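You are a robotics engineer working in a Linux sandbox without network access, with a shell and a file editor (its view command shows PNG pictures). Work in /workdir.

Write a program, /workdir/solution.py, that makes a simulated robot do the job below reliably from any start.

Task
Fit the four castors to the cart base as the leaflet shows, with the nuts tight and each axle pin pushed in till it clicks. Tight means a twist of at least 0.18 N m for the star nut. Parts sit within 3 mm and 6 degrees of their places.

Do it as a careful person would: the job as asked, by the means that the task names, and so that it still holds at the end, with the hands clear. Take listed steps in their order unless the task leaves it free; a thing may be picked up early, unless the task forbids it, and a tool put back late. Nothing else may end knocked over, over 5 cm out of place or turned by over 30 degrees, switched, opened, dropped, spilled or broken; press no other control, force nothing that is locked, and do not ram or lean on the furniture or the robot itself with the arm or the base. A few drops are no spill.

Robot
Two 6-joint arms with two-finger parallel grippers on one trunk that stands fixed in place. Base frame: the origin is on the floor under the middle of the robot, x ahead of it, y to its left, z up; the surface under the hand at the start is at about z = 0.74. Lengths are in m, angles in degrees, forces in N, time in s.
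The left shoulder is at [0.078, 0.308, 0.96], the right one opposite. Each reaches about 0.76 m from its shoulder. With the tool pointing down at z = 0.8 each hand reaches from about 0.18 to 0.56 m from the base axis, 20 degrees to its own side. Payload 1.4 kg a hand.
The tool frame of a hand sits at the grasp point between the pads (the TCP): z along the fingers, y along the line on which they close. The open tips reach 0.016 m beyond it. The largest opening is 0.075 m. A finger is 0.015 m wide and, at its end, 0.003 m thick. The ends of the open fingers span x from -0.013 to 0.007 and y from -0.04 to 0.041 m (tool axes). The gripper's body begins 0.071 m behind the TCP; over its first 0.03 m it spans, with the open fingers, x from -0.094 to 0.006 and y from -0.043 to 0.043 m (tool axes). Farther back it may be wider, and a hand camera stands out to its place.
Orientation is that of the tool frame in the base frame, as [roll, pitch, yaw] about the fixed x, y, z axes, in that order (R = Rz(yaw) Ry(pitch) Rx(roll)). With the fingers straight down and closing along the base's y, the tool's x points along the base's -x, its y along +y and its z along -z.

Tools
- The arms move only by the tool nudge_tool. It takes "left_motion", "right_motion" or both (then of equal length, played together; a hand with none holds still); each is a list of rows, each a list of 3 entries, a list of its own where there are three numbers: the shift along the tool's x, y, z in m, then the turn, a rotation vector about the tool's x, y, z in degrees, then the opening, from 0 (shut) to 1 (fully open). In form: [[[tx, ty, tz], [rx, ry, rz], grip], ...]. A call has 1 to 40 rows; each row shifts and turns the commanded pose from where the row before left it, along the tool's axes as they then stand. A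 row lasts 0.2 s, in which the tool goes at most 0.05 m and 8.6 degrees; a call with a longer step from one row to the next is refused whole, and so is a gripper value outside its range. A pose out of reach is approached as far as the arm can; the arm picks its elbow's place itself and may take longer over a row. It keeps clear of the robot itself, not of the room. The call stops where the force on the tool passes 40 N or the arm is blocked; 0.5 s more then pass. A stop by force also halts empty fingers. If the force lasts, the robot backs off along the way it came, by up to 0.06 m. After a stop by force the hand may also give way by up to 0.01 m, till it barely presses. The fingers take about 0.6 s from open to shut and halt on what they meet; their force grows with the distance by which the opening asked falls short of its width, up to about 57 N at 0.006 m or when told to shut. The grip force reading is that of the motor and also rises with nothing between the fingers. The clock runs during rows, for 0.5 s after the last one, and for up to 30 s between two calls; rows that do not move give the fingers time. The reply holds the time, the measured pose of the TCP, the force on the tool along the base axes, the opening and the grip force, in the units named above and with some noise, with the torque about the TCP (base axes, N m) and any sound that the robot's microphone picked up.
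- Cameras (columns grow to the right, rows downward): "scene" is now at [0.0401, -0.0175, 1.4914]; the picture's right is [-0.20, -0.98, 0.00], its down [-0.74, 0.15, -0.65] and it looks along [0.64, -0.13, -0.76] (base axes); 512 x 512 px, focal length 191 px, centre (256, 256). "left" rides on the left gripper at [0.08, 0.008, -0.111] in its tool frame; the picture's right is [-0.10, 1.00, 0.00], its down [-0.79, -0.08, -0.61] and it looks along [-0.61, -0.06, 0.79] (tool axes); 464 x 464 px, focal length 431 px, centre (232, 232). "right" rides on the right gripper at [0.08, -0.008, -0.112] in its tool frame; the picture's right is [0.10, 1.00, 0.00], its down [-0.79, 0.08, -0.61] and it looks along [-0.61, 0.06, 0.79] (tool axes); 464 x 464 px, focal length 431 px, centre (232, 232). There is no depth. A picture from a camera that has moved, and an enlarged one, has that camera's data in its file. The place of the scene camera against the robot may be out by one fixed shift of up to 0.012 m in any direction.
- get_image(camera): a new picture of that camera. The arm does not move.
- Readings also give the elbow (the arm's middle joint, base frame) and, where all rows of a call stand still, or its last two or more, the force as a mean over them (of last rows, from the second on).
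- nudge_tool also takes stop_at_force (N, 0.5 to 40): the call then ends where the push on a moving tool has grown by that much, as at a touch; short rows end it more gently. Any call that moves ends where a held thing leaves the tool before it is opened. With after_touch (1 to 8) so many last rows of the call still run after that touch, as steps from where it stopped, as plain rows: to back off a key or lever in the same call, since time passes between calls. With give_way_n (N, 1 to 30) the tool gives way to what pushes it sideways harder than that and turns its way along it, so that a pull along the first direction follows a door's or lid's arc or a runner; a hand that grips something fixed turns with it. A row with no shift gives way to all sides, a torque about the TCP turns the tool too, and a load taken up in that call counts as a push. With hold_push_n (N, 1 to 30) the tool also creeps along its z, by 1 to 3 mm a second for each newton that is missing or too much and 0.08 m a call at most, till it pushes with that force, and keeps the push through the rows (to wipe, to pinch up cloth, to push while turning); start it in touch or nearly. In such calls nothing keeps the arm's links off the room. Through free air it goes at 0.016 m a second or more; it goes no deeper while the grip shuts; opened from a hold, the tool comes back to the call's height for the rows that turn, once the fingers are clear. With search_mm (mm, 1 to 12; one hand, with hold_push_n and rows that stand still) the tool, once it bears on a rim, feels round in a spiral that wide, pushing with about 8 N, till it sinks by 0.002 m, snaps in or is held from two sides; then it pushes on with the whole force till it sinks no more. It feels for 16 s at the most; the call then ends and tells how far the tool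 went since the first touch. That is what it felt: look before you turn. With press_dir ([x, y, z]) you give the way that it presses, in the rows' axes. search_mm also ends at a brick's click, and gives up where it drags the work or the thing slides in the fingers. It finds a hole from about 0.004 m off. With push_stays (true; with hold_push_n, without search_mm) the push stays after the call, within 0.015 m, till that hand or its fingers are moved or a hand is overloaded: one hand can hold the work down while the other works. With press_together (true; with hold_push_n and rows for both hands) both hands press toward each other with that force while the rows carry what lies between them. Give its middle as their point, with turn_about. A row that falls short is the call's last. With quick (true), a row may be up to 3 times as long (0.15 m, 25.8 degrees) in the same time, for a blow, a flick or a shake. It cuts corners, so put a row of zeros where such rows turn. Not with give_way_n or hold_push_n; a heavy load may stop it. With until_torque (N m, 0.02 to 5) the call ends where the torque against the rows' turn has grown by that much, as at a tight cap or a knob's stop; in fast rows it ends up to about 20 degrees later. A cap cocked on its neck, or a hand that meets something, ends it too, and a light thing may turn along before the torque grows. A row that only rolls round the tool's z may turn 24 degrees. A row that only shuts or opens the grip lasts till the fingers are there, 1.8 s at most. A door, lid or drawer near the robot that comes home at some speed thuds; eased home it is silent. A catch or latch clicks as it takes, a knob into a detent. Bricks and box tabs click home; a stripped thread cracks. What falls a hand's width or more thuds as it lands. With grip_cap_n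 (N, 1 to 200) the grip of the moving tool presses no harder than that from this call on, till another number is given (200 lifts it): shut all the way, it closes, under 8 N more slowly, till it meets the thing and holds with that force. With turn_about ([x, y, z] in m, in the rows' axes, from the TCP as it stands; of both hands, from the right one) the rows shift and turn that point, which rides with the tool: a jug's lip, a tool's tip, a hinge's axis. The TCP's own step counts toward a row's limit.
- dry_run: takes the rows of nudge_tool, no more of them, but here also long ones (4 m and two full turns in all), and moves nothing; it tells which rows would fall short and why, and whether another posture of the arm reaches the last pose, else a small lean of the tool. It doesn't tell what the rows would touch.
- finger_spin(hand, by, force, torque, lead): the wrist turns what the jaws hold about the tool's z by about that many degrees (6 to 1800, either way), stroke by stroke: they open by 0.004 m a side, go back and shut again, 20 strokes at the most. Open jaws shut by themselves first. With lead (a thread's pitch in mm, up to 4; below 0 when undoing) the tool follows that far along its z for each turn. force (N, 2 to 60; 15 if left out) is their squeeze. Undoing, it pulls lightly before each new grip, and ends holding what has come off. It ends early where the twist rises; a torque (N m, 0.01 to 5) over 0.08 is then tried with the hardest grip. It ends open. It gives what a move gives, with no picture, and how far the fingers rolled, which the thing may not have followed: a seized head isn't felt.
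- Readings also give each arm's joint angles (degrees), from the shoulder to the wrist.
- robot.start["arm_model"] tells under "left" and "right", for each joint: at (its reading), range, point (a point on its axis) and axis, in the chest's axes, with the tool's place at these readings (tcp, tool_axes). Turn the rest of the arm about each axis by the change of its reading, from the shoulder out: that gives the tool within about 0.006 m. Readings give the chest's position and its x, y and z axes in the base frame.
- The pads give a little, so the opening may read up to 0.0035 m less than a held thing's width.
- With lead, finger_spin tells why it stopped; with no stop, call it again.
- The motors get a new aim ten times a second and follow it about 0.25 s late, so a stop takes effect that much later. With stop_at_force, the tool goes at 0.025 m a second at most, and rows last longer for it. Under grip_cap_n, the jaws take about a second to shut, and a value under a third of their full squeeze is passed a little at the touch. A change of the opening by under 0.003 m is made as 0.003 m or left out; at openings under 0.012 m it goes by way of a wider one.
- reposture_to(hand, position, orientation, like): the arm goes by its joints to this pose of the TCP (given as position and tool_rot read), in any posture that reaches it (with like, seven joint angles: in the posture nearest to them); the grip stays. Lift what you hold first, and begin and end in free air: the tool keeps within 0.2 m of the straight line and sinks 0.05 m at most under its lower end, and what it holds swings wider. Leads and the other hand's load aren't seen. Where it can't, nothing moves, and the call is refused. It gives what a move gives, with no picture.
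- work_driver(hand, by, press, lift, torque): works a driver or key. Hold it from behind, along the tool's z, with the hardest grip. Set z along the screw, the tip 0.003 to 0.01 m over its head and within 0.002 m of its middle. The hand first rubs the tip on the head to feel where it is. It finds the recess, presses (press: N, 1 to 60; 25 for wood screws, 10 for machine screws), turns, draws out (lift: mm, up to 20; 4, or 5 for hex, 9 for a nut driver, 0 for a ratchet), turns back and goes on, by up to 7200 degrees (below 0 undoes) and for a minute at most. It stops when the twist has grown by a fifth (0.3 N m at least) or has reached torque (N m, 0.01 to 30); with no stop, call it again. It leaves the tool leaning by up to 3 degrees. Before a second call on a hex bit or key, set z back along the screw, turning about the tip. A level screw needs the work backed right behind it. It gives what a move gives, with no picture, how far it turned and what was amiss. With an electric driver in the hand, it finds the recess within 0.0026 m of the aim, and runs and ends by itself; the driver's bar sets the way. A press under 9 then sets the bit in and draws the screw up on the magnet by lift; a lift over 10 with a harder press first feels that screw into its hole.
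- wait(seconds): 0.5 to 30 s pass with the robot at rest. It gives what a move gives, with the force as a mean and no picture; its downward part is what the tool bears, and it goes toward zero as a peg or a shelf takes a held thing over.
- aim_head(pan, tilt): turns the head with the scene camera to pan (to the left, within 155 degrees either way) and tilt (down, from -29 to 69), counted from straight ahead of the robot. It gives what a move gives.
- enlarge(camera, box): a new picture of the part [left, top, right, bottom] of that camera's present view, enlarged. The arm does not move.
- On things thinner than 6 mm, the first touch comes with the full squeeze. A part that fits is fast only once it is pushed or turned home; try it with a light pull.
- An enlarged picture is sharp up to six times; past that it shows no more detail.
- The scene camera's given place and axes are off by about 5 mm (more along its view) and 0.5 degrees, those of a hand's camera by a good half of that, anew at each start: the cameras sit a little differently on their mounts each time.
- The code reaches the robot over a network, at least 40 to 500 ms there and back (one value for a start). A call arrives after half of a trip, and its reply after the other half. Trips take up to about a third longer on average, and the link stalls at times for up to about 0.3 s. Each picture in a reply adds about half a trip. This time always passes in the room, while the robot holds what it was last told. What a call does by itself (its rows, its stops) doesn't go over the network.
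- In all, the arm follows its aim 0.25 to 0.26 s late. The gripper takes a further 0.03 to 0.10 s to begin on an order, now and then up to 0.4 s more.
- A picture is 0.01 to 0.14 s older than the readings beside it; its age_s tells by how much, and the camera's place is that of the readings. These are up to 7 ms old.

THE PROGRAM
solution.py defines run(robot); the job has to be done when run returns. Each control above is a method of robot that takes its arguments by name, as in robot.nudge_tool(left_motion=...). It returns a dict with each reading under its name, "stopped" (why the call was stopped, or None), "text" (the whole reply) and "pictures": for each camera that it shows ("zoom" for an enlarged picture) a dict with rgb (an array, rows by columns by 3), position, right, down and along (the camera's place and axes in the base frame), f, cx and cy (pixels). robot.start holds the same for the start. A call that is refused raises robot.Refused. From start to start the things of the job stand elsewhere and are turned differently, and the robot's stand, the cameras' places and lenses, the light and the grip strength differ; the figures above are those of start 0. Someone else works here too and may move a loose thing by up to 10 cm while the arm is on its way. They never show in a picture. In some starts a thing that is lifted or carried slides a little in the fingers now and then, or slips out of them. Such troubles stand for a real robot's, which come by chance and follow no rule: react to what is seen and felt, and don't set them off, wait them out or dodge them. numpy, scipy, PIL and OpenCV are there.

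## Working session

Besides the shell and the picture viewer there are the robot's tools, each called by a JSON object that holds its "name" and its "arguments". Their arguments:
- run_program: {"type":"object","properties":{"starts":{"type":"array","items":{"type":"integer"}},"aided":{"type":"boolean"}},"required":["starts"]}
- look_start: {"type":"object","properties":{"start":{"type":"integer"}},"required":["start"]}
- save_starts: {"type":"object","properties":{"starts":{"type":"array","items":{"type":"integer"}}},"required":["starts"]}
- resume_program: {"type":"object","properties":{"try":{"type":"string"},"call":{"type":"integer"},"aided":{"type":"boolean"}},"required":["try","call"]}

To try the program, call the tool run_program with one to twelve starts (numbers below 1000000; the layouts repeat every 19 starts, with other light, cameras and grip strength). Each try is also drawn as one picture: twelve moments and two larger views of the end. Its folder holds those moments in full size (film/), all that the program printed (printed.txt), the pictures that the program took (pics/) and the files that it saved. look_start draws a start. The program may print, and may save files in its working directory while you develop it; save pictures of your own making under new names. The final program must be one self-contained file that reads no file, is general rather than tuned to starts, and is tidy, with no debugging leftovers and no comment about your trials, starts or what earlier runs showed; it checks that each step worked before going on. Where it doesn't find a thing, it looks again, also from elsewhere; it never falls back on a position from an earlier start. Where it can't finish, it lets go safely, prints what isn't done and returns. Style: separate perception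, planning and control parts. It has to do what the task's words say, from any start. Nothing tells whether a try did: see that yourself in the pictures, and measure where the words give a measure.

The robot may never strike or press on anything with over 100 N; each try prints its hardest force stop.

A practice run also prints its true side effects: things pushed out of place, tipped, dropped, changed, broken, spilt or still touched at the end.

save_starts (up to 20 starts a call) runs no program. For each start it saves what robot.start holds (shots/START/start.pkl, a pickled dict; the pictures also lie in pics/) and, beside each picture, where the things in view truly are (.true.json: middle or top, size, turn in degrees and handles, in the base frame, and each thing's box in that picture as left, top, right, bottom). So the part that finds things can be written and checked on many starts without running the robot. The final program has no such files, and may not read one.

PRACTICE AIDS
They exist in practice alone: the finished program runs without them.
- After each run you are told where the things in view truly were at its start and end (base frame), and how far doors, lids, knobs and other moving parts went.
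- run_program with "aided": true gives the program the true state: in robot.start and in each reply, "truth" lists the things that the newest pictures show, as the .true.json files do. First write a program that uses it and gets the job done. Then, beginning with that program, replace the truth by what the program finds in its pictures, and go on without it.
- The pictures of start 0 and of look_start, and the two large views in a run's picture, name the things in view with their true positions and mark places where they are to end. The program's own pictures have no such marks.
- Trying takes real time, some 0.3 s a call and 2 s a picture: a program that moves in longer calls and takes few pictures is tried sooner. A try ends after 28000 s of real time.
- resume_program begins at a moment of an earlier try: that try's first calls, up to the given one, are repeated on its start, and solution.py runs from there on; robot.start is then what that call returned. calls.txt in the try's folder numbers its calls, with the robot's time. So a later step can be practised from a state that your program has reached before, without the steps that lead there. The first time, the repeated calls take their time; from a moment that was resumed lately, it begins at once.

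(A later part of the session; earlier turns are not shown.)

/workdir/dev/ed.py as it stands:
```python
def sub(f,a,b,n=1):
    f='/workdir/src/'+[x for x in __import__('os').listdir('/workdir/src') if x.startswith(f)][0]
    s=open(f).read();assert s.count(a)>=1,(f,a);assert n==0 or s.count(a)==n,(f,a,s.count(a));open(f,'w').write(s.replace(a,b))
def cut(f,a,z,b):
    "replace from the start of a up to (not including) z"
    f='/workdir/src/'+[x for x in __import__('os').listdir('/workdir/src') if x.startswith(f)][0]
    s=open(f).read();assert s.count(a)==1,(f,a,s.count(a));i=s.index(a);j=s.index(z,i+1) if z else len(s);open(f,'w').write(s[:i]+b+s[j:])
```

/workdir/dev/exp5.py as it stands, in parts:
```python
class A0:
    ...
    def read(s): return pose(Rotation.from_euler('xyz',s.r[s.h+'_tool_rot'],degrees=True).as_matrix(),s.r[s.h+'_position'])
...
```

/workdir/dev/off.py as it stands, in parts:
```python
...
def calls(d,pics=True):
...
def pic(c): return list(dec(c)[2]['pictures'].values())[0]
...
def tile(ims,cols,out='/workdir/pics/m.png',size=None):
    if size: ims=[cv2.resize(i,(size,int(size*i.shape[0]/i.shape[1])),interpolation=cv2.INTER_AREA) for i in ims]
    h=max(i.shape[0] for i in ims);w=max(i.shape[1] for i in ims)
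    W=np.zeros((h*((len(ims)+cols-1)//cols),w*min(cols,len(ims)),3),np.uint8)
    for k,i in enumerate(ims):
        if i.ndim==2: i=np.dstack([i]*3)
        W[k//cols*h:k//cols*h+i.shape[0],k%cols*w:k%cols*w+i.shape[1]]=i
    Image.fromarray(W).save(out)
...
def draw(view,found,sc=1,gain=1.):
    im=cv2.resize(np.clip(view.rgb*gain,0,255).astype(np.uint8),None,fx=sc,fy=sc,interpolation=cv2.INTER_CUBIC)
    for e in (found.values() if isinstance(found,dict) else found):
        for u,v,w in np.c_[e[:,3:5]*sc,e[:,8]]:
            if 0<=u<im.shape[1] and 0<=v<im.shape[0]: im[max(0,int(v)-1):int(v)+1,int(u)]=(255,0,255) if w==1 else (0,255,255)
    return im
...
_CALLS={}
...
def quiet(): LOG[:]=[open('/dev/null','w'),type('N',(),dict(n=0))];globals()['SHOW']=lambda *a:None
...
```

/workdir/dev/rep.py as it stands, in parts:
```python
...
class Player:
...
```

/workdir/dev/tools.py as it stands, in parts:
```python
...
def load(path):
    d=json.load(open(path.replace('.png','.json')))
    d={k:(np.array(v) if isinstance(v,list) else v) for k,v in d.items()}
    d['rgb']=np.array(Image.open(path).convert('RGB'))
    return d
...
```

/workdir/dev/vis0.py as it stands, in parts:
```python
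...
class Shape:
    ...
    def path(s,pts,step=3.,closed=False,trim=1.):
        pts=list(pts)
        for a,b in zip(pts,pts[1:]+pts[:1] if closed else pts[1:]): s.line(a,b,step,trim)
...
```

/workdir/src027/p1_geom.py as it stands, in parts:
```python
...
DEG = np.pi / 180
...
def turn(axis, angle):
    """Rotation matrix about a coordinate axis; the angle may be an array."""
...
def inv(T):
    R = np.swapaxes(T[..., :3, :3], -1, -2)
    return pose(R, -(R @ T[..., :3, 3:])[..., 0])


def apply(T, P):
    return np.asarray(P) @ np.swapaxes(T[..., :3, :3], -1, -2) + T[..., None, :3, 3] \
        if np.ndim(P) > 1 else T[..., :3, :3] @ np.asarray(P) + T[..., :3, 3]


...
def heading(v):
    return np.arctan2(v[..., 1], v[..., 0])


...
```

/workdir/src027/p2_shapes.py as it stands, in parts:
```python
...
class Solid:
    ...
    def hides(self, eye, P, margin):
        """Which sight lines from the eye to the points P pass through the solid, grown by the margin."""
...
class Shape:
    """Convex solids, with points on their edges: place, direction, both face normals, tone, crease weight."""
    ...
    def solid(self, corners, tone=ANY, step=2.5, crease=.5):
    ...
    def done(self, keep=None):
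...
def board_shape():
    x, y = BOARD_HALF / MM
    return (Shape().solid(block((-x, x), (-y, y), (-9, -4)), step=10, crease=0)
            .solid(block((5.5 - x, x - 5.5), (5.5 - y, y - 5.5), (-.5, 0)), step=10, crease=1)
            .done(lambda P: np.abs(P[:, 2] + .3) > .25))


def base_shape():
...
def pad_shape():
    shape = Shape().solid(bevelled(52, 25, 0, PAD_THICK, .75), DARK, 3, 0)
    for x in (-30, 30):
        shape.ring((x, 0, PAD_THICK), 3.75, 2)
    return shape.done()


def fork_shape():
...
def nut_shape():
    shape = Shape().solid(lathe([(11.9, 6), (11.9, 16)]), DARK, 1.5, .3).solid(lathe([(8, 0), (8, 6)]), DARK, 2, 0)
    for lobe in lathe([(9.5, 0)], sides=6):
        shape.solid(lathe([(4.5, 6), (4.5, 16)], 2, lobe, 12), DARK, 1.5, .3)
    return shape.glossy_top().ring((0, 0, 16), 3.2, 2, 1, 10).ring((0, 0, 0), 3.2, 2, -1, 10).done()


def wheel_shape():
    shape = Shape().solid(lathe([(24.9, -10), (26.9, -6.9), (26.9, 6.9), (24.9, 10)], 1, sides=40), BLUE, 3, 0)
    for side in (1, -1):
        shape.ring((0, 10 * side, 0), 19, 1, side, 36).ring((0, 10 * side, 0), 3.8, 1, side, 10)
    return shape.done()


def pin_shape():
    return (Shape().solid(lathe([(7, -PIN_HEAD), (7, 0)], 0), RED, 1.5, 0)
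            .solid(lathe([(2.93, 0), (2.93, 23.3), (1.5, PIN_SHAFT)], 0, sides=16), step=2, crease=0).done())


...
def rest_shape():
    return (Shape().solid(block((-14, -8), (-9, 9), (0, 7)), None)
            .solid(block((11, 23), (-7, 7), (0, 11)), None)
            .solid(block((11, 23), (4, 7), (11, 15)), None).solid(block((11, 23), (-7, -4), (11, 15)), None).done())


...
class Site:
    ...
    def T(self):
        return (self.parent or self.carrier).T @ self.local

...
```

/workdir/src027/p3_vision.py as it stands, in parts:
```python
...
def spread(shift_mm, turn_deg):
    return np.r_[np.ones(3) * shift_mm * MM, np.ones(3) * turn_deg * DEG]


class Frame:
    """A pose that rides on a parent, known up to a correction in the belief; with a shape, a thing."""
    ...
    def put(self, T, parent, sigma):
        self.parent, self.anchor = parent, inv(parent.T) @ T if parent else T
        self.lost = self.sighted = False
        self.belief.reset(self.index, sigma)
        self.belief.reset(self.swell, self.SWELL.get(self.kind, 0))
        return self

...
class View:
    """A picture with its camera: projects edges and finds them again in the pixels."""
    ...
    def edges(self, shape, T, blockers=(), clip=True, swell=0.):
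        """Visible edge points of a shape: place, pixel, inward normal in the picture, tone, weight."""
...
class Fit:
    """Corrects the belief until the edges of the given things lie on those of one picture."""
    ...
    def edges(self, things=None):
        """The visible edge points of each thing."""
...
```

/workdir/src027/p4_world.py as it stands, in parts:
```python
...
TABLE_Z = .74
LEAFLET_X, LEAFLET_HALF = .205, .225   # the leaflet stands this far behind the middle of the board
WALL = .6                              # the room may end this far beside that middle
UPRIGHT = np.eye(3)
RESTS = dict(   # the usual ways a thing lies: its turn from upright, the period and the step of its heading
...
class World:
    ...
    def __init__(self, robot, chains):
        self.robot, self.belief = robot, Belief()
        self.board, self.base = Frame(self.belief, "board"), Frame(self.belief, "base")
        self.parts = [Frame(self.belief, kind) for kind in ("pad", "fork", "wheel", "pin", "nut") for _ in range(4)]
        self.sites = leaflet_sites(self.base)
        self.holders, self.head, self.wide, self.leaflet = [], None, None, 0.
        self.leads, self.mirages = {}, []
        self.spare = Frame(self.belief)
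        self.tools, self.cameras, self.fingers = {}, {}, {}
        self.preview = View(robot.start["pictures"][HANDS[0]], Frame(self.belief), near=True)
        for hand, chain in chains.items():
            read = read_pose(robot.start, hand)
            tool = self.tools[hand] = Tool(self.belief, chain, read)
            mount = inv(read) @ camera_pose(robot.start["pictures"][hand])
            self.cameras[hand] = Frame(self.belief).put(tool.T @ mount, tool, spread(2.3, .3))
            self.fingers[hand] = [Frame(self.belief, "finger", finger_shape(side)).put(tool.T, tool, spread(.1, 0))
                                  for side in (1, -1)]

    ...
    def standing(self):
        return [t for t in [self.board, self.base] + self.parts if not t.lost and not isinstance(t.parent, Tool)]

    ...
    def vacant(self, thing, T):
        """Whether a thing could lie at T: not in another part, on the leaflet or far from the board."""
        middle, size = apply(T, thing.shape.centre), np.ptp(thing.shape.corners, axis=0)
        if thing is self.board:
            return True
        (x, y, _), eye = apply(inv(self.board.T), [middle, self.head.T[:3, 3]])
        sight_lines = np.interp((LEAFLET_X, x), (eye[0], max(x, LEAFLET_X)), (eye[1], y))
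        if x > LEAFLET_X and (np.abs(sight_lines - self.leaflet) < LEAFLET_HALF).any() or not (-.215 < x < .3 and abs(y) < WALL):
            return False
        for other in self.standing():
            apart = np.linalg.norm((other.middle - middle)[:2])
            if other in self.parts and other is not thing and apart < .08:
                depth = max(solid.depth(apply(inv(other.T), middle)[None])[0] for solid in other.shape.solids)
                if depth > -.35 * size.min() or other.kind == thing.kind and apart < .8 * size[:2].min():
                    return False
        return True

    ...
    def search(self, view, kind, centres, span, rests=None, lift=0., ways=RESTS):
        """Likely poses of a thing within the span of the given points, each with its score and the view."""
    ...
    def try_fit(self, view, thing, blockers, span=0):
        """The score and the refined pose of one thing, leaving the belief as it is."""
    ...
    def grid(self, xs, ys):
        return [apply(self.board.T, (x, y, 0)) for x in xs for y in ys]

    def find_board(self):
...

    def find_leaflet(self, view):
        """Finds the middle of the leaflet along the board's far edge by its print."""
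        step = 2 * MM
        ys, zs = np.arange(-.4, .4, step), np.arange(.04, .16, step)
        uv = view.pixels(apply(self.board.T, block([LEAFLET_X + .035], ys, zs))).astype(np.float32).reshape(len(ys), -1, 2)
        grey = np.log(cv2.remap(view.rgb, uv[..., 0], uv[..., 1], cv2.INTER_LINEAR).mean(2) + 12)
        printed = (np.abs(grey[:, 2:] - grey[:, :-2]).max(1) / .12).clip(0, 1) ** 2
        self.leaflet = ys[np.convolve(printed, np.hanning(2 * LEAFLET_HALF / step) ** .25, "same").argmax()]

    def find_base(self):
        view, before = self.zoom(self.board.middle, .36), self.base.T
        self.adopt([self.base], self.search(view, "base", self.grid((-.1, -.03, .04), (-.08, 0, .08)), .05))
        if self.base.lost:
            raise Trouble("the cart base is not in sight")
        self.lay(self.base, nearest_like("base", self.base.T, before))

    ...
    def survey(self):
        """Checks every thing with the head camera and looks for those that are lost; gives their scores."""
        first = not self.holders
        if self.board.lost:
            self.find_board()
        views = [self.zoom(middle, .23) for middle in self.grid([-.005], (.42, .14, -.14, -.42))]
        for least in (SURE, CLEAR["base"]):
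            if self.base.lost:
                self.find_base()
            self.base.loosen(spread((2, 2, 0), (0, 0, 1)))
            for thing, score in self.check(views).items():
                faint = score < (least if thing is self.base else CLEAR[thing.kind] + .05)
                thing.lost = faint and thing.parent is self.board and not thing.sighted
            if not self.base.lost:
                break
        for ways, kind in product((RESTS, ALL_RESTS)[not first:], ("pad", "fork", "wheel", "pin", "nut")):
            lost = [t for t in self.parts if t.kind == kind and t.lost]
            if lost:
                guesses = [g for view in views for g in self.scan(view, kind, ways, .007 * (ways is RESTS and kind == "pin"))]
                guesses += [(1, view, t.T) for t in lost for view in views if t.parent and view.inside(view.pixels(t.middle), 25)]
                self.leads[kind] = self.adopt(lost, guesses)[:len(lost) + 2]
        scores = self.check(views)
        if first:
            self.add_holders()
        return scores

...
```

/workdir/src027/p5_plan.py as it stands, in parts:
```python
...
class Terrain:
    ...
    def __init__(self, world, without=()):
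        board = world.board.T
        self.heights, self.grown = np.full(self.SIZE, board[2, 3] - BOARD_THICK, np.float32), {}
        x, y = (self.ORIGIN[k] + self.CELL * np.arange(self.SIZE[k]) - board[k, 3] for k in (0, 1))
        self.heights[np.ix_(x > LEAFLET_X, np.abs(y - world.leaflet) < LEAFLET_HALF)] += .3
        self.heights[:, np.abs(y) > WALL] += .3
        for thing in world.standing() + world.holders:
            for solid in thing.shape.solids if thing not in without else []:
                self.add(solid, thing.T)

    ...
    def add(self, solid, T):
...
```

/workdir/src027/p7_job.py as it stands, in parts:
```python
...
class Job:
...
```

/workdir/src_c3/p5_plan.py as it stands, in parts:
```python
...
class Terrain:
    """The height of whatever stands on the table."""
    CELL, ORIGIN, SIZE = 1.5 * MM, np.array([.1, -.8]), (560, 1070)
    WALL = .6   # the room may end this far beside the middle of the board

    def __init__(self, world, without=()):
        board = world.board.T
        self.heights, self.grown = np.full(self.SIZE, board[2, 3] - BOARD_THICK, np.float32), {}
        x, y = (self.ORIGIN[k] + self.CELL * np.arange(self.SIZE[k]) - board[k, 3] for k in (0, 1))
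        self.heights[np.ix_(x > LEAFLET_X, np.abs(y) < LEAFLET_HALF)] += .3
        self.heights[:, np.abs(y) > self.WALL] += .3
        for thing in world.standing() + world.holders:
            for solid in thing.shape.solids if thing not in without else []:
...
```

```bash
cd /workdir && cat dev/off.py; cat dev/t43.py; cat dev/t41.py; cat dev/dbg.py | head -80
```

```text
"""offline helpers: import * after building the source parts"""
import sys,pickle,json,glob,time
from PIL import Image
import os
for f in sorted(glob.glob('/workdir/%s/p*.py'%os.environ.get('SRC','src'))): exec(compile(open(f).read(),f,'exec'))
np.set_printoptions(precision=2,suppress=True,linewidth=200)
def calls(d,pics=True):
    out=[]
    for name in sorted(glob.glob((d if d.startswith('/') else '/workdir/runs/'+d)+'/calls*.pkl')):
        f=open(name,'rb')
        while True:
            try: c=pickle.load(f)
            except Exception: break
            if pics: dec(c)
            out.append(c)
    return out
def dec(c):
    for v in (c[2].get('pictures') or {}).values():
        if isinstance(v['rgb'],bytes): v['rgb']=cv2.imdecode(np.frombuffer(v['rgb'],np.uint8),1)
    return c
def pic(c): return list(dec(c)[2]['pictures'].values())[0]
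def readT(r,h): return pose(Rotation.from_euler('xyz',r[h+'_tool_rot'],degrees=True).as_matrix(),r[h+'_position'])
def tile(ims,cols,out='/workdir/pics/m.png',size=None):
    if size: ims=[cv2.resize(i,(size,int(size*i.shape[0]/i.shape[1])),interpolation=cv2.INTER_AREA) for i in ims]
    h=max(i.shape[0] for i in ims);w=max(i.shape[1] for i in ims)
    W=np.zeros((h*((len(ims)+cols-1)//cols),w*min(cols,len(ims)),3),np.uint8)
    for k,i in enumerate(ims):
        if i.ndim==2: i=np.dstack([i]*3)
        W[k//cols*h:k//cols*h+i.shape[0],k%cols*w:k%cols*w+i.shape[1]]=i
    Image.fromarray(W).save(out)
def crop(im,box,sc,gain=1,grid=10):
    l,t,r,b=box
    im=cv2.resize(im[t:b,l:r],None,fx=sc,fy=sc,interpolation=cv2.INTER_CUBIC)
    im=np.clip(im*float(gain),0,255).astype(np.uint8)
    for x in range((l//grid+1)*grid,r,grid):
        cv2.line(im,(int((x-l)*sc),0),(int((x-l)*sc),6),(255,255,0),1)
        if x%(2*grid)==0: cv2.putText(im,str(x),(int((x-l)*sc)-10,18),0,.35,(255,255,0))
    for y in range((t//grid+1)*grid,b,grid):
        cv2.line(im,(0,int((y-t)*sc)),(6,int((y-t)*sc)),(255,255,0),1)
        if y%(2*grid)==0: cv2.putText(im,str(y),(8,int((y-t)*sc)+4),0,.35,(255,255,0))
    return im
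def draw(view,found,sc=1,gain=1.):
    im=cv2.resize(np.clip(view.rgb*gain,0,255).astype(np.uint8),None,fx=sc,fy=sc,interpolation=cv2.INTER_CUBIC)
    for e in (found.values() if isinstance(found,dict) else found):
        for u,v,w in np.c_[e[:,3:5]*sc,e[:,8]]:
            if 0<=u<im.shape[1] and 0<=v<im.shape[0]: im[max(0,int(v)-1):int(v)+1,int(u)]=(255,0,255) if w==1 else (0,255,255)
    return im
exec(open("/workdir/dev/dbg.py").read())
NAMES={'cart base':'base','bumper pad':'pad','castor fork':'fork','castor wheel':'wheel','axle pin':'pin','star nut':'nut'}
def versus(W,truth,kinds=None):
    out=[]
    for t in truth:
        k=NAMES.get(t['name'])
        c=[p for p in W.known() if p.kind==k]
        if not c or kinds and k not in kinds: continue
        p=min(c,key=lambda p:np.linalg.norm(p.middle-t['centre']));out.append((k,(p.middle-t['centre'])*1e3,np.arccos(np.clip(p.T[2,2],-1,1))/DEG,t['tilt']))
    return out
class Fake:
    def __init__(s,C): s.C=C;s.start=dec(C[0])[2];s.queue=[]
    def get_image(s,camera): return dec(s.queue.pop(0))[2]
    def enlarge(s,camera,box):
        if box[2]-box[0]>150:
            p=dict(pic(s.C[4]));l,t,r,b=box;k=512/(r-l)
            p.update(rgb=cv2.resize(p['rgb'][t:b,l:r],(512,512),interpolation=cv2.INTER_CUBIC),f=p['f']*k,cx=(p['cx']-l)*k,cy=(p['cy']-t)*k)
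            return {'pictures':{'zoom':p}}
        s.n=getattr(s,'n',-1)+1;return dec(s.C[5+s.n%4])[2]
def state(run,n):
    src=open('/workdir/dev/main.py').read().split('def run(')[0];exec(src,globals())
    return upgrade(restore('/workdir/runs/%s/state_%04d.pkl'%(run,n),None))
def topview(W,box,sc=2,out=None):
    t=Terrain(W);(i,j),(k,m)=t.cells(np.array([box[:2],box[2:]]));h=np.clip((t.heights[i:k,j:m]-.735)/.05,0,1)[::-1,::-1]
    return cv2.resize(cv2.applyColorMap((h*255).astype(np.uint8),cv2.COLORMAP_VIRIDIS)[...,::-1],None,fx=sc,fy=sc,interpolation=cv2.INTER_NEAREST)
_CALLS={}
def pre(run,n):
    """job, arm, sought just before call n (a look), with the robot set to give that picture"""
    if 'UP_' not in globals(): exec(open('/workdir/dev/main.py').read().split('def run(')[0],globals())
    job,tag=UP_(open('/workdir/runs/%s/re/pre_%04d.pkl'%(run,n),'rb')).load()
    if run not in _CALLS: _CALLS.clear();_CALLS[run]=calls(run,False)
    C=_CALLS[run];it=iter(C[n:])
    def give(**k):
        c=next(it);r=dict(c[2]);r['pictures']={a:dict(b) for a,b in r['pictures'].items()};return dec((0,0,r))[2]
    job.world.robot=type('R',(),dict(get_image=staticmethod(give),enlarge=staticmethod(give)))
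    return (upgrade(job),*(tag or (None,None)))
def quiet(): LOG[:]=[open('/dev/null','w'),type('N',(),dict(n=0))];globals()['SHOW']=lambda *a:None
def looks(run): return sorted(int(f[-8:-4]) for f in glob.glob('/workdir/runs/%s/re/pre_*'%run))
def upgrade(job):
    W=job.world
    if not hasattr(W,'leads'):
        W.leads={};W.mirages=[]
        for p in W.parts: p.misses=0
    if not hasattr(W,'leaflet'):
        W.leaflet=0.;job.effort=Counter();job.setback=Trouble('x')
        for a in job.arms.values(): a.astray=False
        for s in W.sites: s.checked=False;s.under=next((u for u in W.sites if u.corner==s.corner and u.kind==dict(fork='pad',nut='fork').get(s.kind)),None)
    if hasattr(W,'preview'): return job
    fr=[W.board,W.base,W.head]+W.parts+W.holders+list(W.cameras.values())+[f for v in W.fingers.values() for f in v]
    for f in fr:
        if f is None: continue
        f.swell=W.belief.claim(1);f.cache=(None,None);f.sighted=False;W.belief.reset(f.swell,Frame.SWELL.get(f.kind,0))
    W.preview=View(dict(f=431.,cx=232.,cy=232.,rgb=np.zeros((464,464,3),np.uint8)),Frame(W.belief),near=True)
    job.planner.failures=Counter();W.mirages=getattr(W,'mirages',[])
    for a in job.arms.values():
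        if a.grip is not None: a.grip.gaps=(a.grip.width-4.5e-3,1);a.grip.key=0
    return job
def surv(d):
    if 'UP_' not in globals(): exec(open('/workdir/dev/main.py').read().split('def run(')[0],globals())
    return upgrade(UP_(open('/workdir/surv/%s.pkl'%d,'rb')).load())
exec(open('/workdir/dev/off.py').read());exec(open('/workdir/dev/rep.py').read())
from scipy.optimize import least_squares
def first(run,n=10):
    f=open('runs/%s/calls.pkl'%run,'rb');return [pickle.load(f) for _ in range(n)]
obs={'026_start116':[(157,48.3),(337,50),(325.7,176),(169.3,174.7)],'027_start127':[(141.7,58),(324,50.7),(319.3,177),(161.3,185.7)]}
V=[];quiet()
for r in obs:
    C=first(r);_CALLS.clear();_CALLS[r]=C
    R=Player(r,0);job=Job(R);W=job.world;R.n=[i for i,c in enumerate(C) if c[0]=='aim_head'][0]-1
    W.find_board();p=pic([c for c in C if c[0]=='enlarge'][0]);V.append((View(p,W.head),W.board.T))
def corners(w,h,lean,x,y,a,B):
    P=np.array([(h*np.sin(lean),w/2,h*np.cos(lean)),(h*np.sin(lean),-w/2,h*np.cos(lean)),(0,-w/2,0),(0,w/2,0)])
    return apply(B@pose(turn('z',a),(x,y,-.009)),P)
def f(p): return np.concatenate([(v.pixels(corners(*p[:3],*p[3+3*k:6+3*k],B))-o).ravel() for k,((v,B),o) in enumerate(zip(V,obs.values()))])
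s=least_squares(f,[.4,.3,.3,.22,0,0,.22,0,0]);np.set_printoptions(precision=4);print(s.x,s.x[2]/DEG,s.fun)
exec(open('/workdir/dev/off.py').read());exec(open('/workdir/dev/rep.py').read())
run='027_start126';N=699
job,R=resume(run,672,N);W=job.world
ow=World.weigh;res=[]
def wg(s,view,thing,T,blockers,*a):
    r=ow(s,view,thing,T,blockers,*a)
    if R.n==N:
        thing.lost=False;f=Fit(view,[thing],blockers);res.append((r[0],view,r[1],T,f.share(thing),len(f.edges().get(thing,()))));thing.lost=True
    return r
World.weigh=wg
LOG[:]=[open('/dev/null','w'),R];SHOW=lambda *a:0
try: job.assemble()
except Done: pass
res.sort(key=lambda r:-r[0])
for sc,v,T,T0,sh,n in res[:8]: print('%.2f'%sc,T[:3,3],T0[:3,3],T[2,:3],'share %.2f'%sh,n)
print(W.cameras['left'].T[:3,3])
sc,v,T,*_=res[0]
P=[p for p in W.parts if p.kind=='fork' and abs(p.T[2,3]-T[2,3])<.003][0]
bl=W.standing()+W.holders+W.fingers['left']
e=Fit(v,[P],bl).edges()[P];d,c=v.match(e,2)
im=cv2.resize(np.clip(v.rgb*1.4,0,255).astype(np.uint8),None,fx=2,fy=2)
for (u,w),h in zip(e[:,3:5]*2,c*np.exp(-.5*(d/.8)**2)): cv2.circle(im,(int(u),int(w)),2,(0,255,0) if h>.4 else (255,0,0),-1)
print(len(e),e[:,3:5].round()[::6].tolist());tile([im[:730]],1,size=700)


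# ---- development only
import os
LOG=[None]
def DEBUG(*a):
    if LOG[0] is None: print(*a)
    else: print('[%d]'%LOG[1].n,*a,file=LOG[0],flush=True)
def SHOW(W,view,scores,blockers,focus):
    DEBUG('look',' '.join('%s%s:%.2f'%(t.kind,'*'*(t is focus),s) for t,s in scores.items()))
    if LOG[0] is None: return
    found=Fit(view,[b for b in blockers if b.kind not in('cradle','rest') and not b.lost],blockers).edges()
    im=cv2.resize(np.clip(view.rgb*1.4,0,255).astype(np.uint8),None,fx=1.5,fy=1.5,interpolation=cv2.INTER_CUBIC)[:560]
    for t,e in found.items():
        for u,v in (e[:,3:5]*1.5).astype(int): im[max(0,v-1):v+1,max(0,u-1):u+1]=(255,0,255) if t is focus or t.parent in W.tools.values() else (0,255,255)
    os.makedirs('fits',exist_ok=True);cv2.imwrite('fits/%04d.jpg'%LOG[1].n,im[...,::-1],[1,88])

def HEARD(r):
    t=[l for l in r['text'].split('\n') if not l.startswith(('time:','left_','right_','chest','head pan','left joints','right joints','stops so far'))]
    if t or r['stopped']: DEBUG('HEARD',r['stopped'],t)

TRUTH={}
TNAMES=dict(base='cart base',pad='bumper pad',fork='castor fork',wheel='castor wheel',pin='axle pin',nut='star nut')
def TRUE(part,site):
    "true middle of the part from the true middle of what carries its site, less the believed one (base axes, mm)"
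    tr=TRUTH.get('t')
    if not tr: return ''
    def err(t):
        c=[x for x in tr if x['name']==TNAMES[t.kind]]
        if not c: return np.full(3,np.nan)
        e=[np.array(x['centre'])-t.middle for x in c];return min(e,key=np.linalg.norm)
    return 'true-belief %s'%np.round((err(part)-err(site.parent))/MM,1)
```

```bash
cd /workdir && cat src/p2_shapes.py; cat dev/rep.py; cat dev/main.py; cat dev/rec.py; cat build.sh
```

```text
# ---------------------------------------------------------------- models of the kit (drawn in mm)

ANY, DARK, RED, BLUE, GLOSSY = range(5)   # how a surface stands out from what lies behind it


def block(xs, ys, zs):
    return np.array([(x, y, z) for x in xs for y in ys for z in zs], float)


def lathe(profile, axis=2, centre=(0, 0, 0), sides=24):
    """Corners of a turned body; the profile lists (radius, place along the axis)."""
    a = np.arange(sides) * 2 * np.pi / sides
    rings = [np.c_[r * np.cos(a), r * np.sin(a), np.full(sides, h)] for r, h in profile]
    return np.roll(np.concatenate(rings), axis + 1, 1) + centre


class Solid:
    def __init__(self, corners):
        self.hull = ConvexHull(np.asarray(corners, float) * MM)
        self.corners = self.hull.points[self.hull.vertices]
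        self.planes = np.unique(self.hull.equations.round(7), axis=0)
        self.centre = (self.corners.min(0) + self.corners.max(0)) / 2
        self.radius = np.linalg.norm(self.corners - self.centre, axis=1).max()

    def depth(self, P):
        return -(P @ self.planes[:, :3].T + self.planes[:, 3]).max(1)

    def hides(self, eye, P, margin):
        """Which sight lines from the eye to the points P pass through the solid, grown by the margin."""
        a = self.planes[:, :3] @ eye + self.planes[:, 3] - margin
        b = P @ self.planes[:, :3].T + self.planes[:, 3] - margin
        t = a / np.where(a == b, 1e-12, a - b)
        enter = np.where(a > 0, np.where(b >= 0, 2, t), 0).max(1)
        return enter < np.where((a <= 0) & (b > 0), t, 1).min(1)


class Shape:
    """Convex solids, with points on their edges: place, direction, both face normals, tone, crease weight."""

    def __init__(self):
        self.solids, self.rows, self.owner = [], [], []

    def solid(self, corners, tone=ANY, step=2.5, crease=.5):
        solid = Solid(corners)
        hull, due = solid.hull, .5
        for i, face in enumerate(hull.simplices if tone is not None else []):
            for k, j in enumerate(hull.neighbors[i]):
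                n, m = hull.equations[i, :3], hull.equations[j, :3]
                if j < i or n @ m > .99999:
                    continue
                a, b = hull.points[np.delete(face, k)]
                length = np.linalg.norm(b - a)
                count, due = divmod(due + length / (step * MM), 1)
                for s in (np.arange(count) + .5) / max(count, 1):
                    self.rows.append(np.r_[a + s * (b - a), (b - a) / length, n, m, tone, crease * (n @ m < .8)])
                    self.owner.append(len(self.solids))
        self.solids.append(solid)
        return self

    def ring(self, centre, radius, axis, facing=1, count=12, weight=1.):
        """The rim of a hole or of a patch of colour on a flat face."""
        normal = np.eye(3)[axis] * facing
        for spoke in lathe([(1, 0)], axis, sides=count):
            self.rows.append(np.r_[(centre + radius * spoke) * MM, np.cross(normal, spoke), normal, normal, ANY, weight])
            self.owner.append(-1)
        return self

    def glossy_top(self):
        """Marks the rim of the top face, which is black from afar but may shine from near by."""
        for row in self.rows:
            row[12] = GLOSSY if max(row[8], row[11]) > .9 else row[12]
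        return self

    def done(self, keep=None):
        rows, owner = np.reshape(self.rows, (-1, 14)), np.array(self.owner)
        for i, solid in enumerate(self.solids):
            free = (owner == i) | (owner < 0) | (solid.depth(rows[:, :3]) < -.05 * MM)
            rows, owner = rows[free], owner[free]
        self.rows = rows[keep(rows[:, :3] / MM)] if keep else rows
        corners = np.concatenate([s.corners for s in self.solids])
        self.corners = corners[ConvexHull(corners).vertices]
        self.centre = (corners.min(0) + corners.max(0)) / 2
        self.radius = np.linalg.norm(corners - self.centre, axis=1).max()
        return self

    def outline(self, eye):
        """Edge points that face the eye: place, direction, inward direction, tone and weight."""
        P, D, n, m = self.rows[:, :12].reshape(-1, 4, 3).transpose(1, 0, 2)
        front, other = ((eye - P) * n).sum(1) > 0, ((eye - P) * m).sum(1) > 0
        rim = front != other
        weight = np.where(rim, 1, front * self.rows[:, 13])
        rows = np.c_[P, D, -n - m, self.rows[:, 12] * rim, weight][weight > 0]
        for solid in self.solids:
            rows = rows[~solid.hides(eye, rows[:, :3], -.15 * MM)]
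        return rows


BOARD_HALF, BOARD_THICK = np.array([.1764, .4415]), .009
BASE_HALF, BASE_TOP = np.array([.102, .152]), .0255
STUD, PEG = np.array([78, 67]), np.array([78, 127])
STUD_TOP, PEG_TOP = 49, 37
PAD_THICK, PLATE_THICK = 8, 3.8
FORK_HOLES, AXLE = (-35, 25), np.array([25, 0, 35])
CHEEK, CATCH = 14.1, 17.3
PIN_HEAD, PIN_SHAFT = 13.3, 27.2
STEPS = ("pad", "fork", "nut", "wheel", "pin")


def bevelled(x, y, bottom, top, bevel):
    return np.r_[block((-x, x), (-y, y), (bottom + bevel, top - bevel)),
                 block((bevel - x, x - bevel), (bevel - y, y - bevel), (bottom, top))]


def board_shape():
    x, y = BOARD_HALF / MM
    return (Shape().solid(block((-x, x), (-y, y), (-9, -4)), step=10, crease=0)
            .solid(block((5.5 - x, x - 5.5), (5.5 - y, y - 5.5), (-.5, 0)), step=10, crease=1)
            .done(lambda P: np.abs(P[:, 2] + .3) > .25))


def base_shape():
    top = BASE_TOP / MM
    shape = Shape().solid(bevelled(*BASE_HALF / MM, 0, top, 1), step=6, crease=0)
    for corner in block((1, -1), (1, -1), (0,)):
        for place, height, tip in ((STUD, STUD_TOP, 1.75), (PEG, PEG_TOP, 2.25)):
            shape.solid(lathe([(2.9, top), (2.9, height - 2), (tip, height)], 2, np.r_[place, 0] * corner, 16), step=2, crease=0)
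    return shape.done()


def pad_shape():
    shape = Shape().solid(bevelled(52, 25, 0, PAD_THICK, .75), DARK, 3, 0)
    for x in (-30, 30):
        shape.ring((x, 0, PAD_THICK), 3.75, 2)
    return shape.done()


def fork_shape():
    shape = Shape().solid(block((-52, 52), (-18, 18), (0, PLATE_THICK)))
    cheek = [(25 + side * half, z) for side in (1, -1) for half, z in ((22.5, PLATE_THICK), (22.5, 5.5), (9.6, 43.9))]
    for side in (1, -1):
        shape.solid([(x, side * y, z) for x, z in cheek for y in (10.9, CHEEK)], step=3)
    shape.ring(AXLE + (0, CHEEK, 0), 3.1, 1, 1, 8).ring(AXLE + (0, -10.9, 0), 3.1, 1, 1, 8).ring(AXLE + (0, 10.9, 0), 3.1, 1, -1, 8)
    shape.solid(lathe([(6.8, -CHEEK), (6.8, -CATCH)], 1, AXLE, 16), DARK, crease=0)
    for x in (10.3, 39.6):
        shape.solid(block((x - 1.5, x + 1.5), (-11, 11), (PLATE_THICK, 10.3)), None)
    for x in FORK_HOLES:
        shape.ring((x, 0, PLATE_THICK), 3.3, 2)
    return shape.done()


def nut_shape():
    shape = Shape().solid(lathe([(11.9, 6), (11.9, 16)]), DARK, 1.5, .3).solid(lathe([(8, 0), (8, 6)]), DARK, 2, 0)
    for lobe in lathe([(9.5, 0)], sides=6):
        shape.solid(lathe([(4.5, 6), (4.5, 16)], 2, lobe, 12), DARK, 1.5, .3)
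    return shape.glossy_top().ring((0, 0, 16), 3.2, 2, 1, 10).ring((0, 0, 0), 3.2, 2, -1, 10).done()


def wheel_shape():
    shape = Shape().solid(lathe([(24.9, -10), (26.9, -6.9), (26.9, 6.9), (24.9, 10)], 1, sides=40), BLUE, 3, 0)
    for side in (1, -1):
        shape.ring((0, 10 * side, 0), 19, 1, side, 36).ring((0, 10 * side, 0), 3.8, 1, side, 10)
    return shape.done()


def pin_shape():
    return (Shape().solid(lathe([(7, -PIN_HEAD), (7, 0)], 0), RED, 1.5, 0)
            .solid(lathe([(2.93, 0), (2.93, 23.3), (1.5, PIN_SHAFT)], 0, sides=16), step=2, crease=0).done())


def cradle_shape():
    return Shape().solid(block((-22, 22), (-14, 14), (0, 8)), None).done()


def rest_shape():
    return (Shape().solid(block((-14, -8), (-9, 9), (0, 7)), None)
            .solid(block((11, 23), (-7, 7), (0, 11)), None)
            .solid(block((11, 23), (4, 7), (11, 15)), None).solid(block((11, 23), (-7, -4), (11, 15)), None).done())


FINGER = np.array([   # z, x of the straight edge, x of the flared edge, inner face, outer face
    (16, 6.7, -3.85, 0, 2.7), (14, 6.6, -5.7, .2, 2.9), (6, 6.6, -14.9, .1, 4.7), (-7, 6, -26.3, .8, 7.3),
    (-24, 6.9, -41, 1.8, 12.8), (-38, 6.6, -60, 2, 21), (-48, 6.6, -96, 3, 28), (-71, 6.6, -98, 3, 28)])


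def finger_shape(side):
    shape = Shape()
    for rows in (FINGER[:4], FINGER[3:6], FINGER[5:]):
        corners = [(x, side * y, z) for z, front, back, inner, outer in rows
                   for x, y in ((front, inner), (front, outer), (back, inner), (back, inner + 2))]
        shape.solid(corners, DARK, 1.5, 0)
    return shape.done(lambda P: P[:, 2] > -23)


SHAPES = dict(board=board_shape(), base=base_shape(), pad=pad_shape(), fork=fork_shape(), nut=nut_shape(),
              wheel=wheel_shape(), pin=pin_shape(), cradle=cradle_shape(), rest=rest_shape())

HALF_TURNS = {axis: pose(turn(axis, np.pi)) for axis in "xyz"}
SYMMETRY = dict(   # the half turns that leave a thing as it is, and the axis about which any turn serves as well
    board=("z", None), base=("z", None), pad=("z", None), fork=("", None), nut=("", "z"), wheel=("z", "y"), pin=("", "x"))


def likenesses(kind, steps=24):
    flips, axis = SYMMETRY[kind]
    spins = pose(turn(axis, np.arange(steps) * 2 * np.pi / steps)) if axis else np.eye(4)[None]
    return np.concatenate([spins] + [HALF_TURNS[flip] @ spins for flip in flips])


def nearest_like(kind, goal, T):
    """Of the poses that serve as well as the goal, the one that is turned least from T."""
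    flips, axis = SYMMETRY[kind]
    options = [goal] + [goal @ HALF_TURNS[flip] for flip in flips]
    if axis:
        j, k = ("xyz".index(axis) + np.array([1, 2])) % 3
        offsets = [inv(G) @ T for G in options]
        options = [G @ pose(turn(axis, np.arctan2(D[k, j] - D[j, k], D[j, j] + D[k, k]))) for G, D in zip(options, offsets)]
    return max(options, key=lambda G: np.trace(G[:3, :3].T @ T[:3, :3]))


def alike(kind, A, B):
    """Whether a plan for a thing at one pose still serves with the thing at the other."""
    change = difference(nearest_like(kind, A, B), B)
    return np.linalg.norm(change[:3]) < .01 and np.linalg.norm(change[3:]) < 10 * DEG


class Site:
    """The place of one part on the base, or on the fork that has been fitted there."""

    def __init__(self, kind, corner, carrier, mm, yaw=0., under=None):
        self.kind, self.corner, self.carrier, self.under = kind, corner, carrier, under
        self.part, self.done, self.checked = None, False, False
        self.local = pose(turn("z", yaw * DEG), np.array(mm) * MM)

    @property
    def parent(self):
        return self.carrier.part if isinstance(self.carrier, Site) else self.carrier

    @property
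    def T(self):
        return (self.parent or self.carrier).T @ self.local

    def misfit(self, T):
        """Shift in the site's axes, and turn, by which a part at T is out of place."""
        D = inv(nearest_like(self.kind, self.T, T)) @ T
        return apply(inv(self.T), T[:3, 3]), np.linalg.norm(log_rot(D[:3, :3]))


def leaflet_sites(base):
    """All sites in the leaflet's order of steps. Cheeks face outward; a pin goes in opposite the catch."""
    sites, top = [], BASE_TOP / MM
    for corner in ((1, 1), (1, -1), (-1, 1), (-1, -1)):
        (x, y), side = STUD * corner, corner[1]
        pad = Site("pad", corner, base, (x, side * (STUD[1] + PEG[1]) / 2, top), 90)
        fork = Site("fork", corner, base, (x, y - side * FORK_HOLES[0], top + PAD_THICK), 90 * side, under=pad)
        sites += [pad, fork, Site("nut", corner, base, (x, y, top + PAD_THICK + PLATE_THICK), under=fork),
                  Site("wheel", corner, fork, AXLE), Site("pin", corner, fork, AXLE + (0, CHEEK, 0), -90)]
    return sorted(sites, key=lambda site: STEPS.index(site.kind))
"""import after off.py: Player(run,n) feeds recorded replies from call n+1 on"""
class Done(BaseException): pass
class Player:
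    Refused=Exception
    def __init__(s,run,n,last=10**9):
        if run not in _CALLS: _CALLS.clear();_CALLS[run]=calls(run,False)
        s.C=_CALLS[run];s.n=n;s.last=last;s.start=dec(s.C[0])[2]
    def next(s,name):
        s.n+=1
        if s.n>=len(s.C) or s.n>s.last or s.C[s.n][0]!=name: raise Done()
        r=dict(s.C[s.n][2]);TRUTH['t']=r.get('truth') or TRUTH.get('t')
        if r.get('pictures'): r['pictures']={a:dict(b) for a,b in r['pictures'].items()};dec((0,0,r))
        return r
    def __getattr__(s,name): return lambda **k: s.next(name)
def ckpts(run): return sorted(int(f[-8:-4]) for f in glob.glob('/workdir/runs/%s/state_*'%run))
def marks(run,what): return [int(l.split(']')[0][1:]) for l in open('/workdir/runs/%s/log.txt'%run) if what in l]
def resume(run,n,last=10**9):
    job=state(run,n);R=Player(run,n,last);job.world.robot=R
    for a in job.arms.values(): a.robot=R
    return job,R
def terr(t):
    c=[np.array(x['centre'])-t.middle for x in TRUTH['t'] if x['name']==TNAMES[t.kind]]
    return min(c,key=np.linalg.norm)/MM if c else np.full(3,np.nan)
import traceback
def CHECKPOINT(job):
    r=job.world.robot;job.world.robot=None
    for a in job.arms.values(): a.robot=None
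    try: open('state_%04d.pkl'%r.n,'wb').write(dumps(job))
    except Exception as e: DEBUG('nocheck',e)
    job.world.robot=r
    for a in job.arms.values(): a.robot=r
import io,types
class PK(pickle.Pickler):
    def persistent_id(s,o):
        if isinstance(o,type) and globals().get(o.__name__) is o and o.__module__==Job.__module__: return ('c',o.__name__)
        if isinstance(o,Shape):
            for k,v in SHAPES.items():
                if v is o: return ('s',k)
            return ('f',int(np.sign(o.centre[1])))
class UP_(pickle.Unpickler):
    def persistent_load(s,p): return globals()[p[1]] if p[0]=='c' else SHAPES[p[1]] if p[0]=='s' else finger_shape(p[1])
def dumps(o):
    if o.world.wide is not None: o.world.wide.maps={};o.world.wide.rgb=None;o.world.wide.slopes=None
    o.world.preview.rgb=None
    f=io.BytesIO();PK(f).dump(o);return f.getvalue()
def restore(path,robot):
    job=UP_(open(path,'rb')).load();job.world.robot=robot
    for a in job.arms.values(): a.robot=robot
    return job
def SUMMARY(job):
    return ' '.join(k+':'+''.join('+' if s.done else '-' for s in job.world.sites if s.kind==k) for k in STEPS)
_adv=Job.advance;_last=[None]
def _advance(job,site):
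    if site is not _last[0]:
        _last[0]=site;DEBUG('=====',site.kind,site.corner,site.T[:2,3]);CHECKPOINT(job)
        if site.kind not in KINDS: raise SystemError('kinds done')
    return _adv(job,site)
def run(robot):
    robot=Rec(robot);LOG[:]=[open('log.txt','w'),robot];Job.advance=_advance
    try:
        if STATE:
            robot.n=int(STATE[-8:-4]);job=restore(STATE,robot)
        else:
            job=Job(robot);job.prepare()
        try: job.assemble()
        except Trouble as t: DEBUG('FAILED',t);print('FAILED',t)
        CHECKPOINT(job);job.stand_down()
    except Exception:
        DEBUG(traceback.format_exc());print(traceback.format_exc()[-200:])
    print(SUMMARY(job),'effort',sum(job.effort.values()),robot.n,'calls %.0f s'%(time.time()-robot.t0))


# ---- development only
import pickle, time, sys
np.set_printoptions(precision=2, suppress=True, linewidth=200)
CAP=[2700,7500]
class Rec:
    def __init__(s, robot):
        s._r = robot; s.start = robot.start; s.Refused = robot.Refused
        s.f = open('calls.pkl', 'wb'); s.n = s.chunk = 0; s.t0 = time.time()
        s._put('start', {}, robot.start)
    def _put(s, name, kw, r):
        r = dict(r)
        if r.get('pictures'):
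            r['pictures'] = {k: dict(v, rgb=cv2.imencode('.png', np.ascontiguousarray(v['rgb']))[1].tobytes()) for k, v in r['pictures'].items()}
        if s.f.tell() > 3e7: s.chunk += 1; s.f.close(); s.f = open('calls%02d.pkl' % s.chunk, 'wb')
        pickle.dump((name, kw, r, time.time() - s.t0), s.f); s.f.flush()
    def __getattr__(s, name):
        fn = getattr(s._r, name)
        def call(**kw):
            if s.n > CAP[0] or time.time() - s.t0 > CAP[1]: raise SystemError('cap')
            r = fn(**kw); s.n += 1; TRUTH['t'] = r.get('truth') or TRUTH.get('t'); s._put(name, kw, r); return r
        return call
#!/bin/bash
# build.sh KINDS SITES STATE
cd /workdir; cat src/p*.py dev/rec.py dev/dbg.py > solution.py
echo "KINDS=${1:-STEPS}; SITES=${2:-None}; STATE=${3:-None}; FAR=${4:-None}" >> solution.py; cat dev/main.py >> solution.py; python3 -m py_compile solution.py
```

```bash
cd /workdir && cat dev/ed.py && python3 - <<'E'
exec(open('/workdir/dev/ed.py').read())
sub('p2','''def cradle_shape():''','''def leaflet_shape():
    """A sheet that leans back from its lower edge, with the room under it."""
    back, top, half = 152, 263, 212.3
    return (Shape().solid([(x, side * half, z) for x, z in ((0, 0), (back, top), (back, 0)) for side in (1, -1)], step=10, crease=1)
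            .done(lambda P: np.abs(P[:, 0] - P[:, 2] * back / top) < 1))


def cradle_shape():''')
sub('p2','''SHAPES = dict(board=board_shape(), base=base_shape(), pad=pad_shape(), fork=fork_shape(), nut=nut_shape(),
              wheel=wheel_shape(), pin=pin_shape(), cradle=cradle_shape(), rest=rest_shape())''','''SHAPES = dict(board=board_shape(), base=base_shape(), pad=pad_shape(), fork=fork_shape(), nut=nut_shape(),
              wheel=wheel_shape(), pin=pin_shape(), cradle=cradle_shape(), rest=rest_shape(), leaflet=leaflet_shape())''')
sub('p4','''LEAFLET_X, LEAFLET_HALF = .205, .225   # the leaflet stands this far behind the middle of the board
WALL = .6                              # the room may end this far beside that middle
''','''WALL = .6   # the room may end this far beside the middle of the board
''')
sub('p4','''        self.holders, self.head, self.wide, self.leaflet = [], None, None, 0.
''','''        self.leaflet = Frame(self.belief, "leaflet")
        self.holders, self.head, self.wide = [self.leaflet], None, None
''')
cut('p4','''        (x, y, _), eye = apply(inv(self.board.T), [middle, self.head.T[:3, 3]])''','''        for other in self.standing():
            apart''','''        (x, y, _), (point, eye) = apply(inv(self.board.T), middle), apply(inv(self.leaflet.T), [middle, self.head.T[:3, 3]])
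        if self.leaflet.shape.solids[0].hides(eye, point[None], 0)[0] or not (-.215 < x < .3 and abs(y) < WALL):
            return False
''')
cut('p4','''    def find_leaflet(self, view):''','''    def find_base(self):''','''    def find_leaflet(self, view):
        """The leaflet stands behind the board, in the way of the hands and of the view."""
        headings = [turn("z", a * DEG) for a in np.arange(-14, 14.1, 2)]
        guesses = self.search(view, "leaflet", self.grid([.31], (-.1, 0, .1)), .07, headings)
        tried = [self.try_fit(view, self.leaflet.put(T, self.board, spread((5, 5, 1), (.3, .3, 2))), [], 12) for _, _, T in guesses[:10]]
        self.leaflet.score, T = max(tried, key=lambda t: t[0])
        self.leaflet.put(T, self.board, 0)

''')
sub('p4','first = not self.holders','first = self.holders == [self.leaflet]')
sub('p5','''        x, y = (self.ORIGIN[k] + self.CELL * np.arange(self.SIZE[k]) - board[k, 3] for k in (0, 1))
        self.heights[np.ix_(x > LEAFLET_X, np.abs(y - world.leaflet) < LEAFLET_HALF)] += .3
        self.heights[:, np.abs(y) > WALL] += .3
''','''        self.heights[:, np.abs(self.ORIGIN[1] + self.CELL * np.arange(self.SIZE[1]) - board[1, 3]) > WALL] += .3
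''')
E
cat > dev/t44.py <<'E'
exec(open('/workdir/dev/off.py').read());exec(open('/workdir/dev/rep.py').read())
def first(run,n=10):
    f=open('runs/%s/calls.pkl'%run,'rb');return [pickle.load(f) for _ in range(n)]
quiet();ims=[]
runs=sorted(os.path.basename(d) for d in glob.glob('runs/02[1-7]_start1[0-3][0-9]') if os.path.exists(d+'/calls.pkl'))
seen=set()
for r in runs[::-1]:
    s=int(r[-3:])
    if s in seen: continue
    try: C=first(r)
    except Exception: continue
    if not any(c[0]=='aim_head' for c in C): continue
    seen.add(s)
    _CALLS.clear();_CALLS[r]=C
    R=Player(r,0);job=Job(R);W=job.world;R.n=[i for i,c in enumerate(C) if c[0]=='aim_head'][0]-1
    t=time.time();W.find_board();p=pic([c for c in C if c[0]=='enlarge'][0]);v=View(p,W.head)
    L=W.leaflet.local
    print(r,s%19,'%.2f'%W.leaflet.score,L[:3,3]*1e3,'%.1f'%(heading(L[:3,0])/DEG),'%.1fs'%(time.time()-t))
    ims.append(draw(v,Fit(v,[W.leaflet],[]).edges())[20:230,110:400])
tile(ims,6,size=230)
E
python3 dev/t44.py
```

```text
def sub(f,a,b,n=1):
    f='/workdir/src/'+[x for x in __import__('os').listdir('/workdir/src') if x.startswith(f)][0]
    s=open(f).read();assert s.count(a)>=1,(f,a);assert n==0 or s.count(a)==n,(f,a,s.count(a));open(f,'w').write(s.replace(a,b))
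def cut(f,a,z,b):
    "replace from the start of a up to (not including) z"
    f='/workdir/src/'+[x for x in __import__('os').listdir('/workdir/src') if x.startswith(f)][0]
    s=open(f).read();assert s.count(a)==1,(f,a,s.count(a));i=s.index(a);j=s.index(z,i+1) if z else len(s);open(f,'w').write(s[:i]+b+s[j:])
027_start133 0 0.72 [252.24 -97.4   -8.64] 8.7 0.7s
027_start132 18 0.70 [218.45  35.76  -8.33] -1.7 0.7s
027_start131 17 0.71 [231.36  27.54  -8.64] 6.8 0.7s
027_start130 16 0.72 [220.11   0.4   -9.02] 5.6 0.7s
027_start129 15 0.71 [237.07  37.72  -8.48] 8.4 0.7s
027_start128 14 0.75 [241.4  -86.9   -8.04] 5.1 0.7s
027_start127 13 0.73 [220.64  51.42  -8.95] 4.5 0.7s
027_start126 12 0.72 [204.33  46.07  -8.25] -1.5 0.7s
027_start125 11 0.75 [240.84   4.19  -8.52] -7.6 0.7s
027_start124 10 0.72 [220.08 -32.73  -8.88] -0.6 0.7s
027_start123 9 0.69 [241.2  -30.67  -8.55] 1.0 0.7s
027_start122 8 0.74 [232.84  -3.33  -8.39] -2.5 0.7s
026_start119 5 0.71 [212.03  58.08  -7.9 ] -2.5 0.7s
026_start118 4 0.73 [228.51  -0.33  -8.64] 6.9 0.7s
026_start116 2 0.78 [239.54 -28.66  -8.82] -0.8 0.7s
026_start114 0 0.69 [252.01 -95.79  -8.27] 8.7 0.7s
026_start112 17 0.73 [230.86  28.34  -8.54] 6.8 0.7s
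026_start111 16 0.70 [220.22  -0.43  -9.2 ] 5.7 0.7s
026_start109 14 0.76 [241.63 -87.87  -8.54] 5.2 0.6s
026_start108 13 0.68 [220.26  50.47  -8.37] 4.3 0.7s
026_start105 10 0.76 [220.73 -32.38  -8.78] -0.7 0.7s
026_start104 9 0.75 [241.37 -30.04  -9.21] 0.7 0.7s
024_start121 7 0.76 [225.13  30.65  -8.87] -4.9 0.7s
024_start120 6 0.71 [251.2   19.07  -8.57] 7.9 0.7s
024_start117 3 0.75 [232.12 -71.15  -8.37] -3.6 0.7s
024_start115 1 0.72 [207.87  43.24  -8.36] -0.6 0.7s
024_start113 18 0.73 [218.71  36.53  -8.66] -1.4 0.7s
024_start110 15 0.71 [236.72  38.89  -8.26] 8.3 0.7s
```

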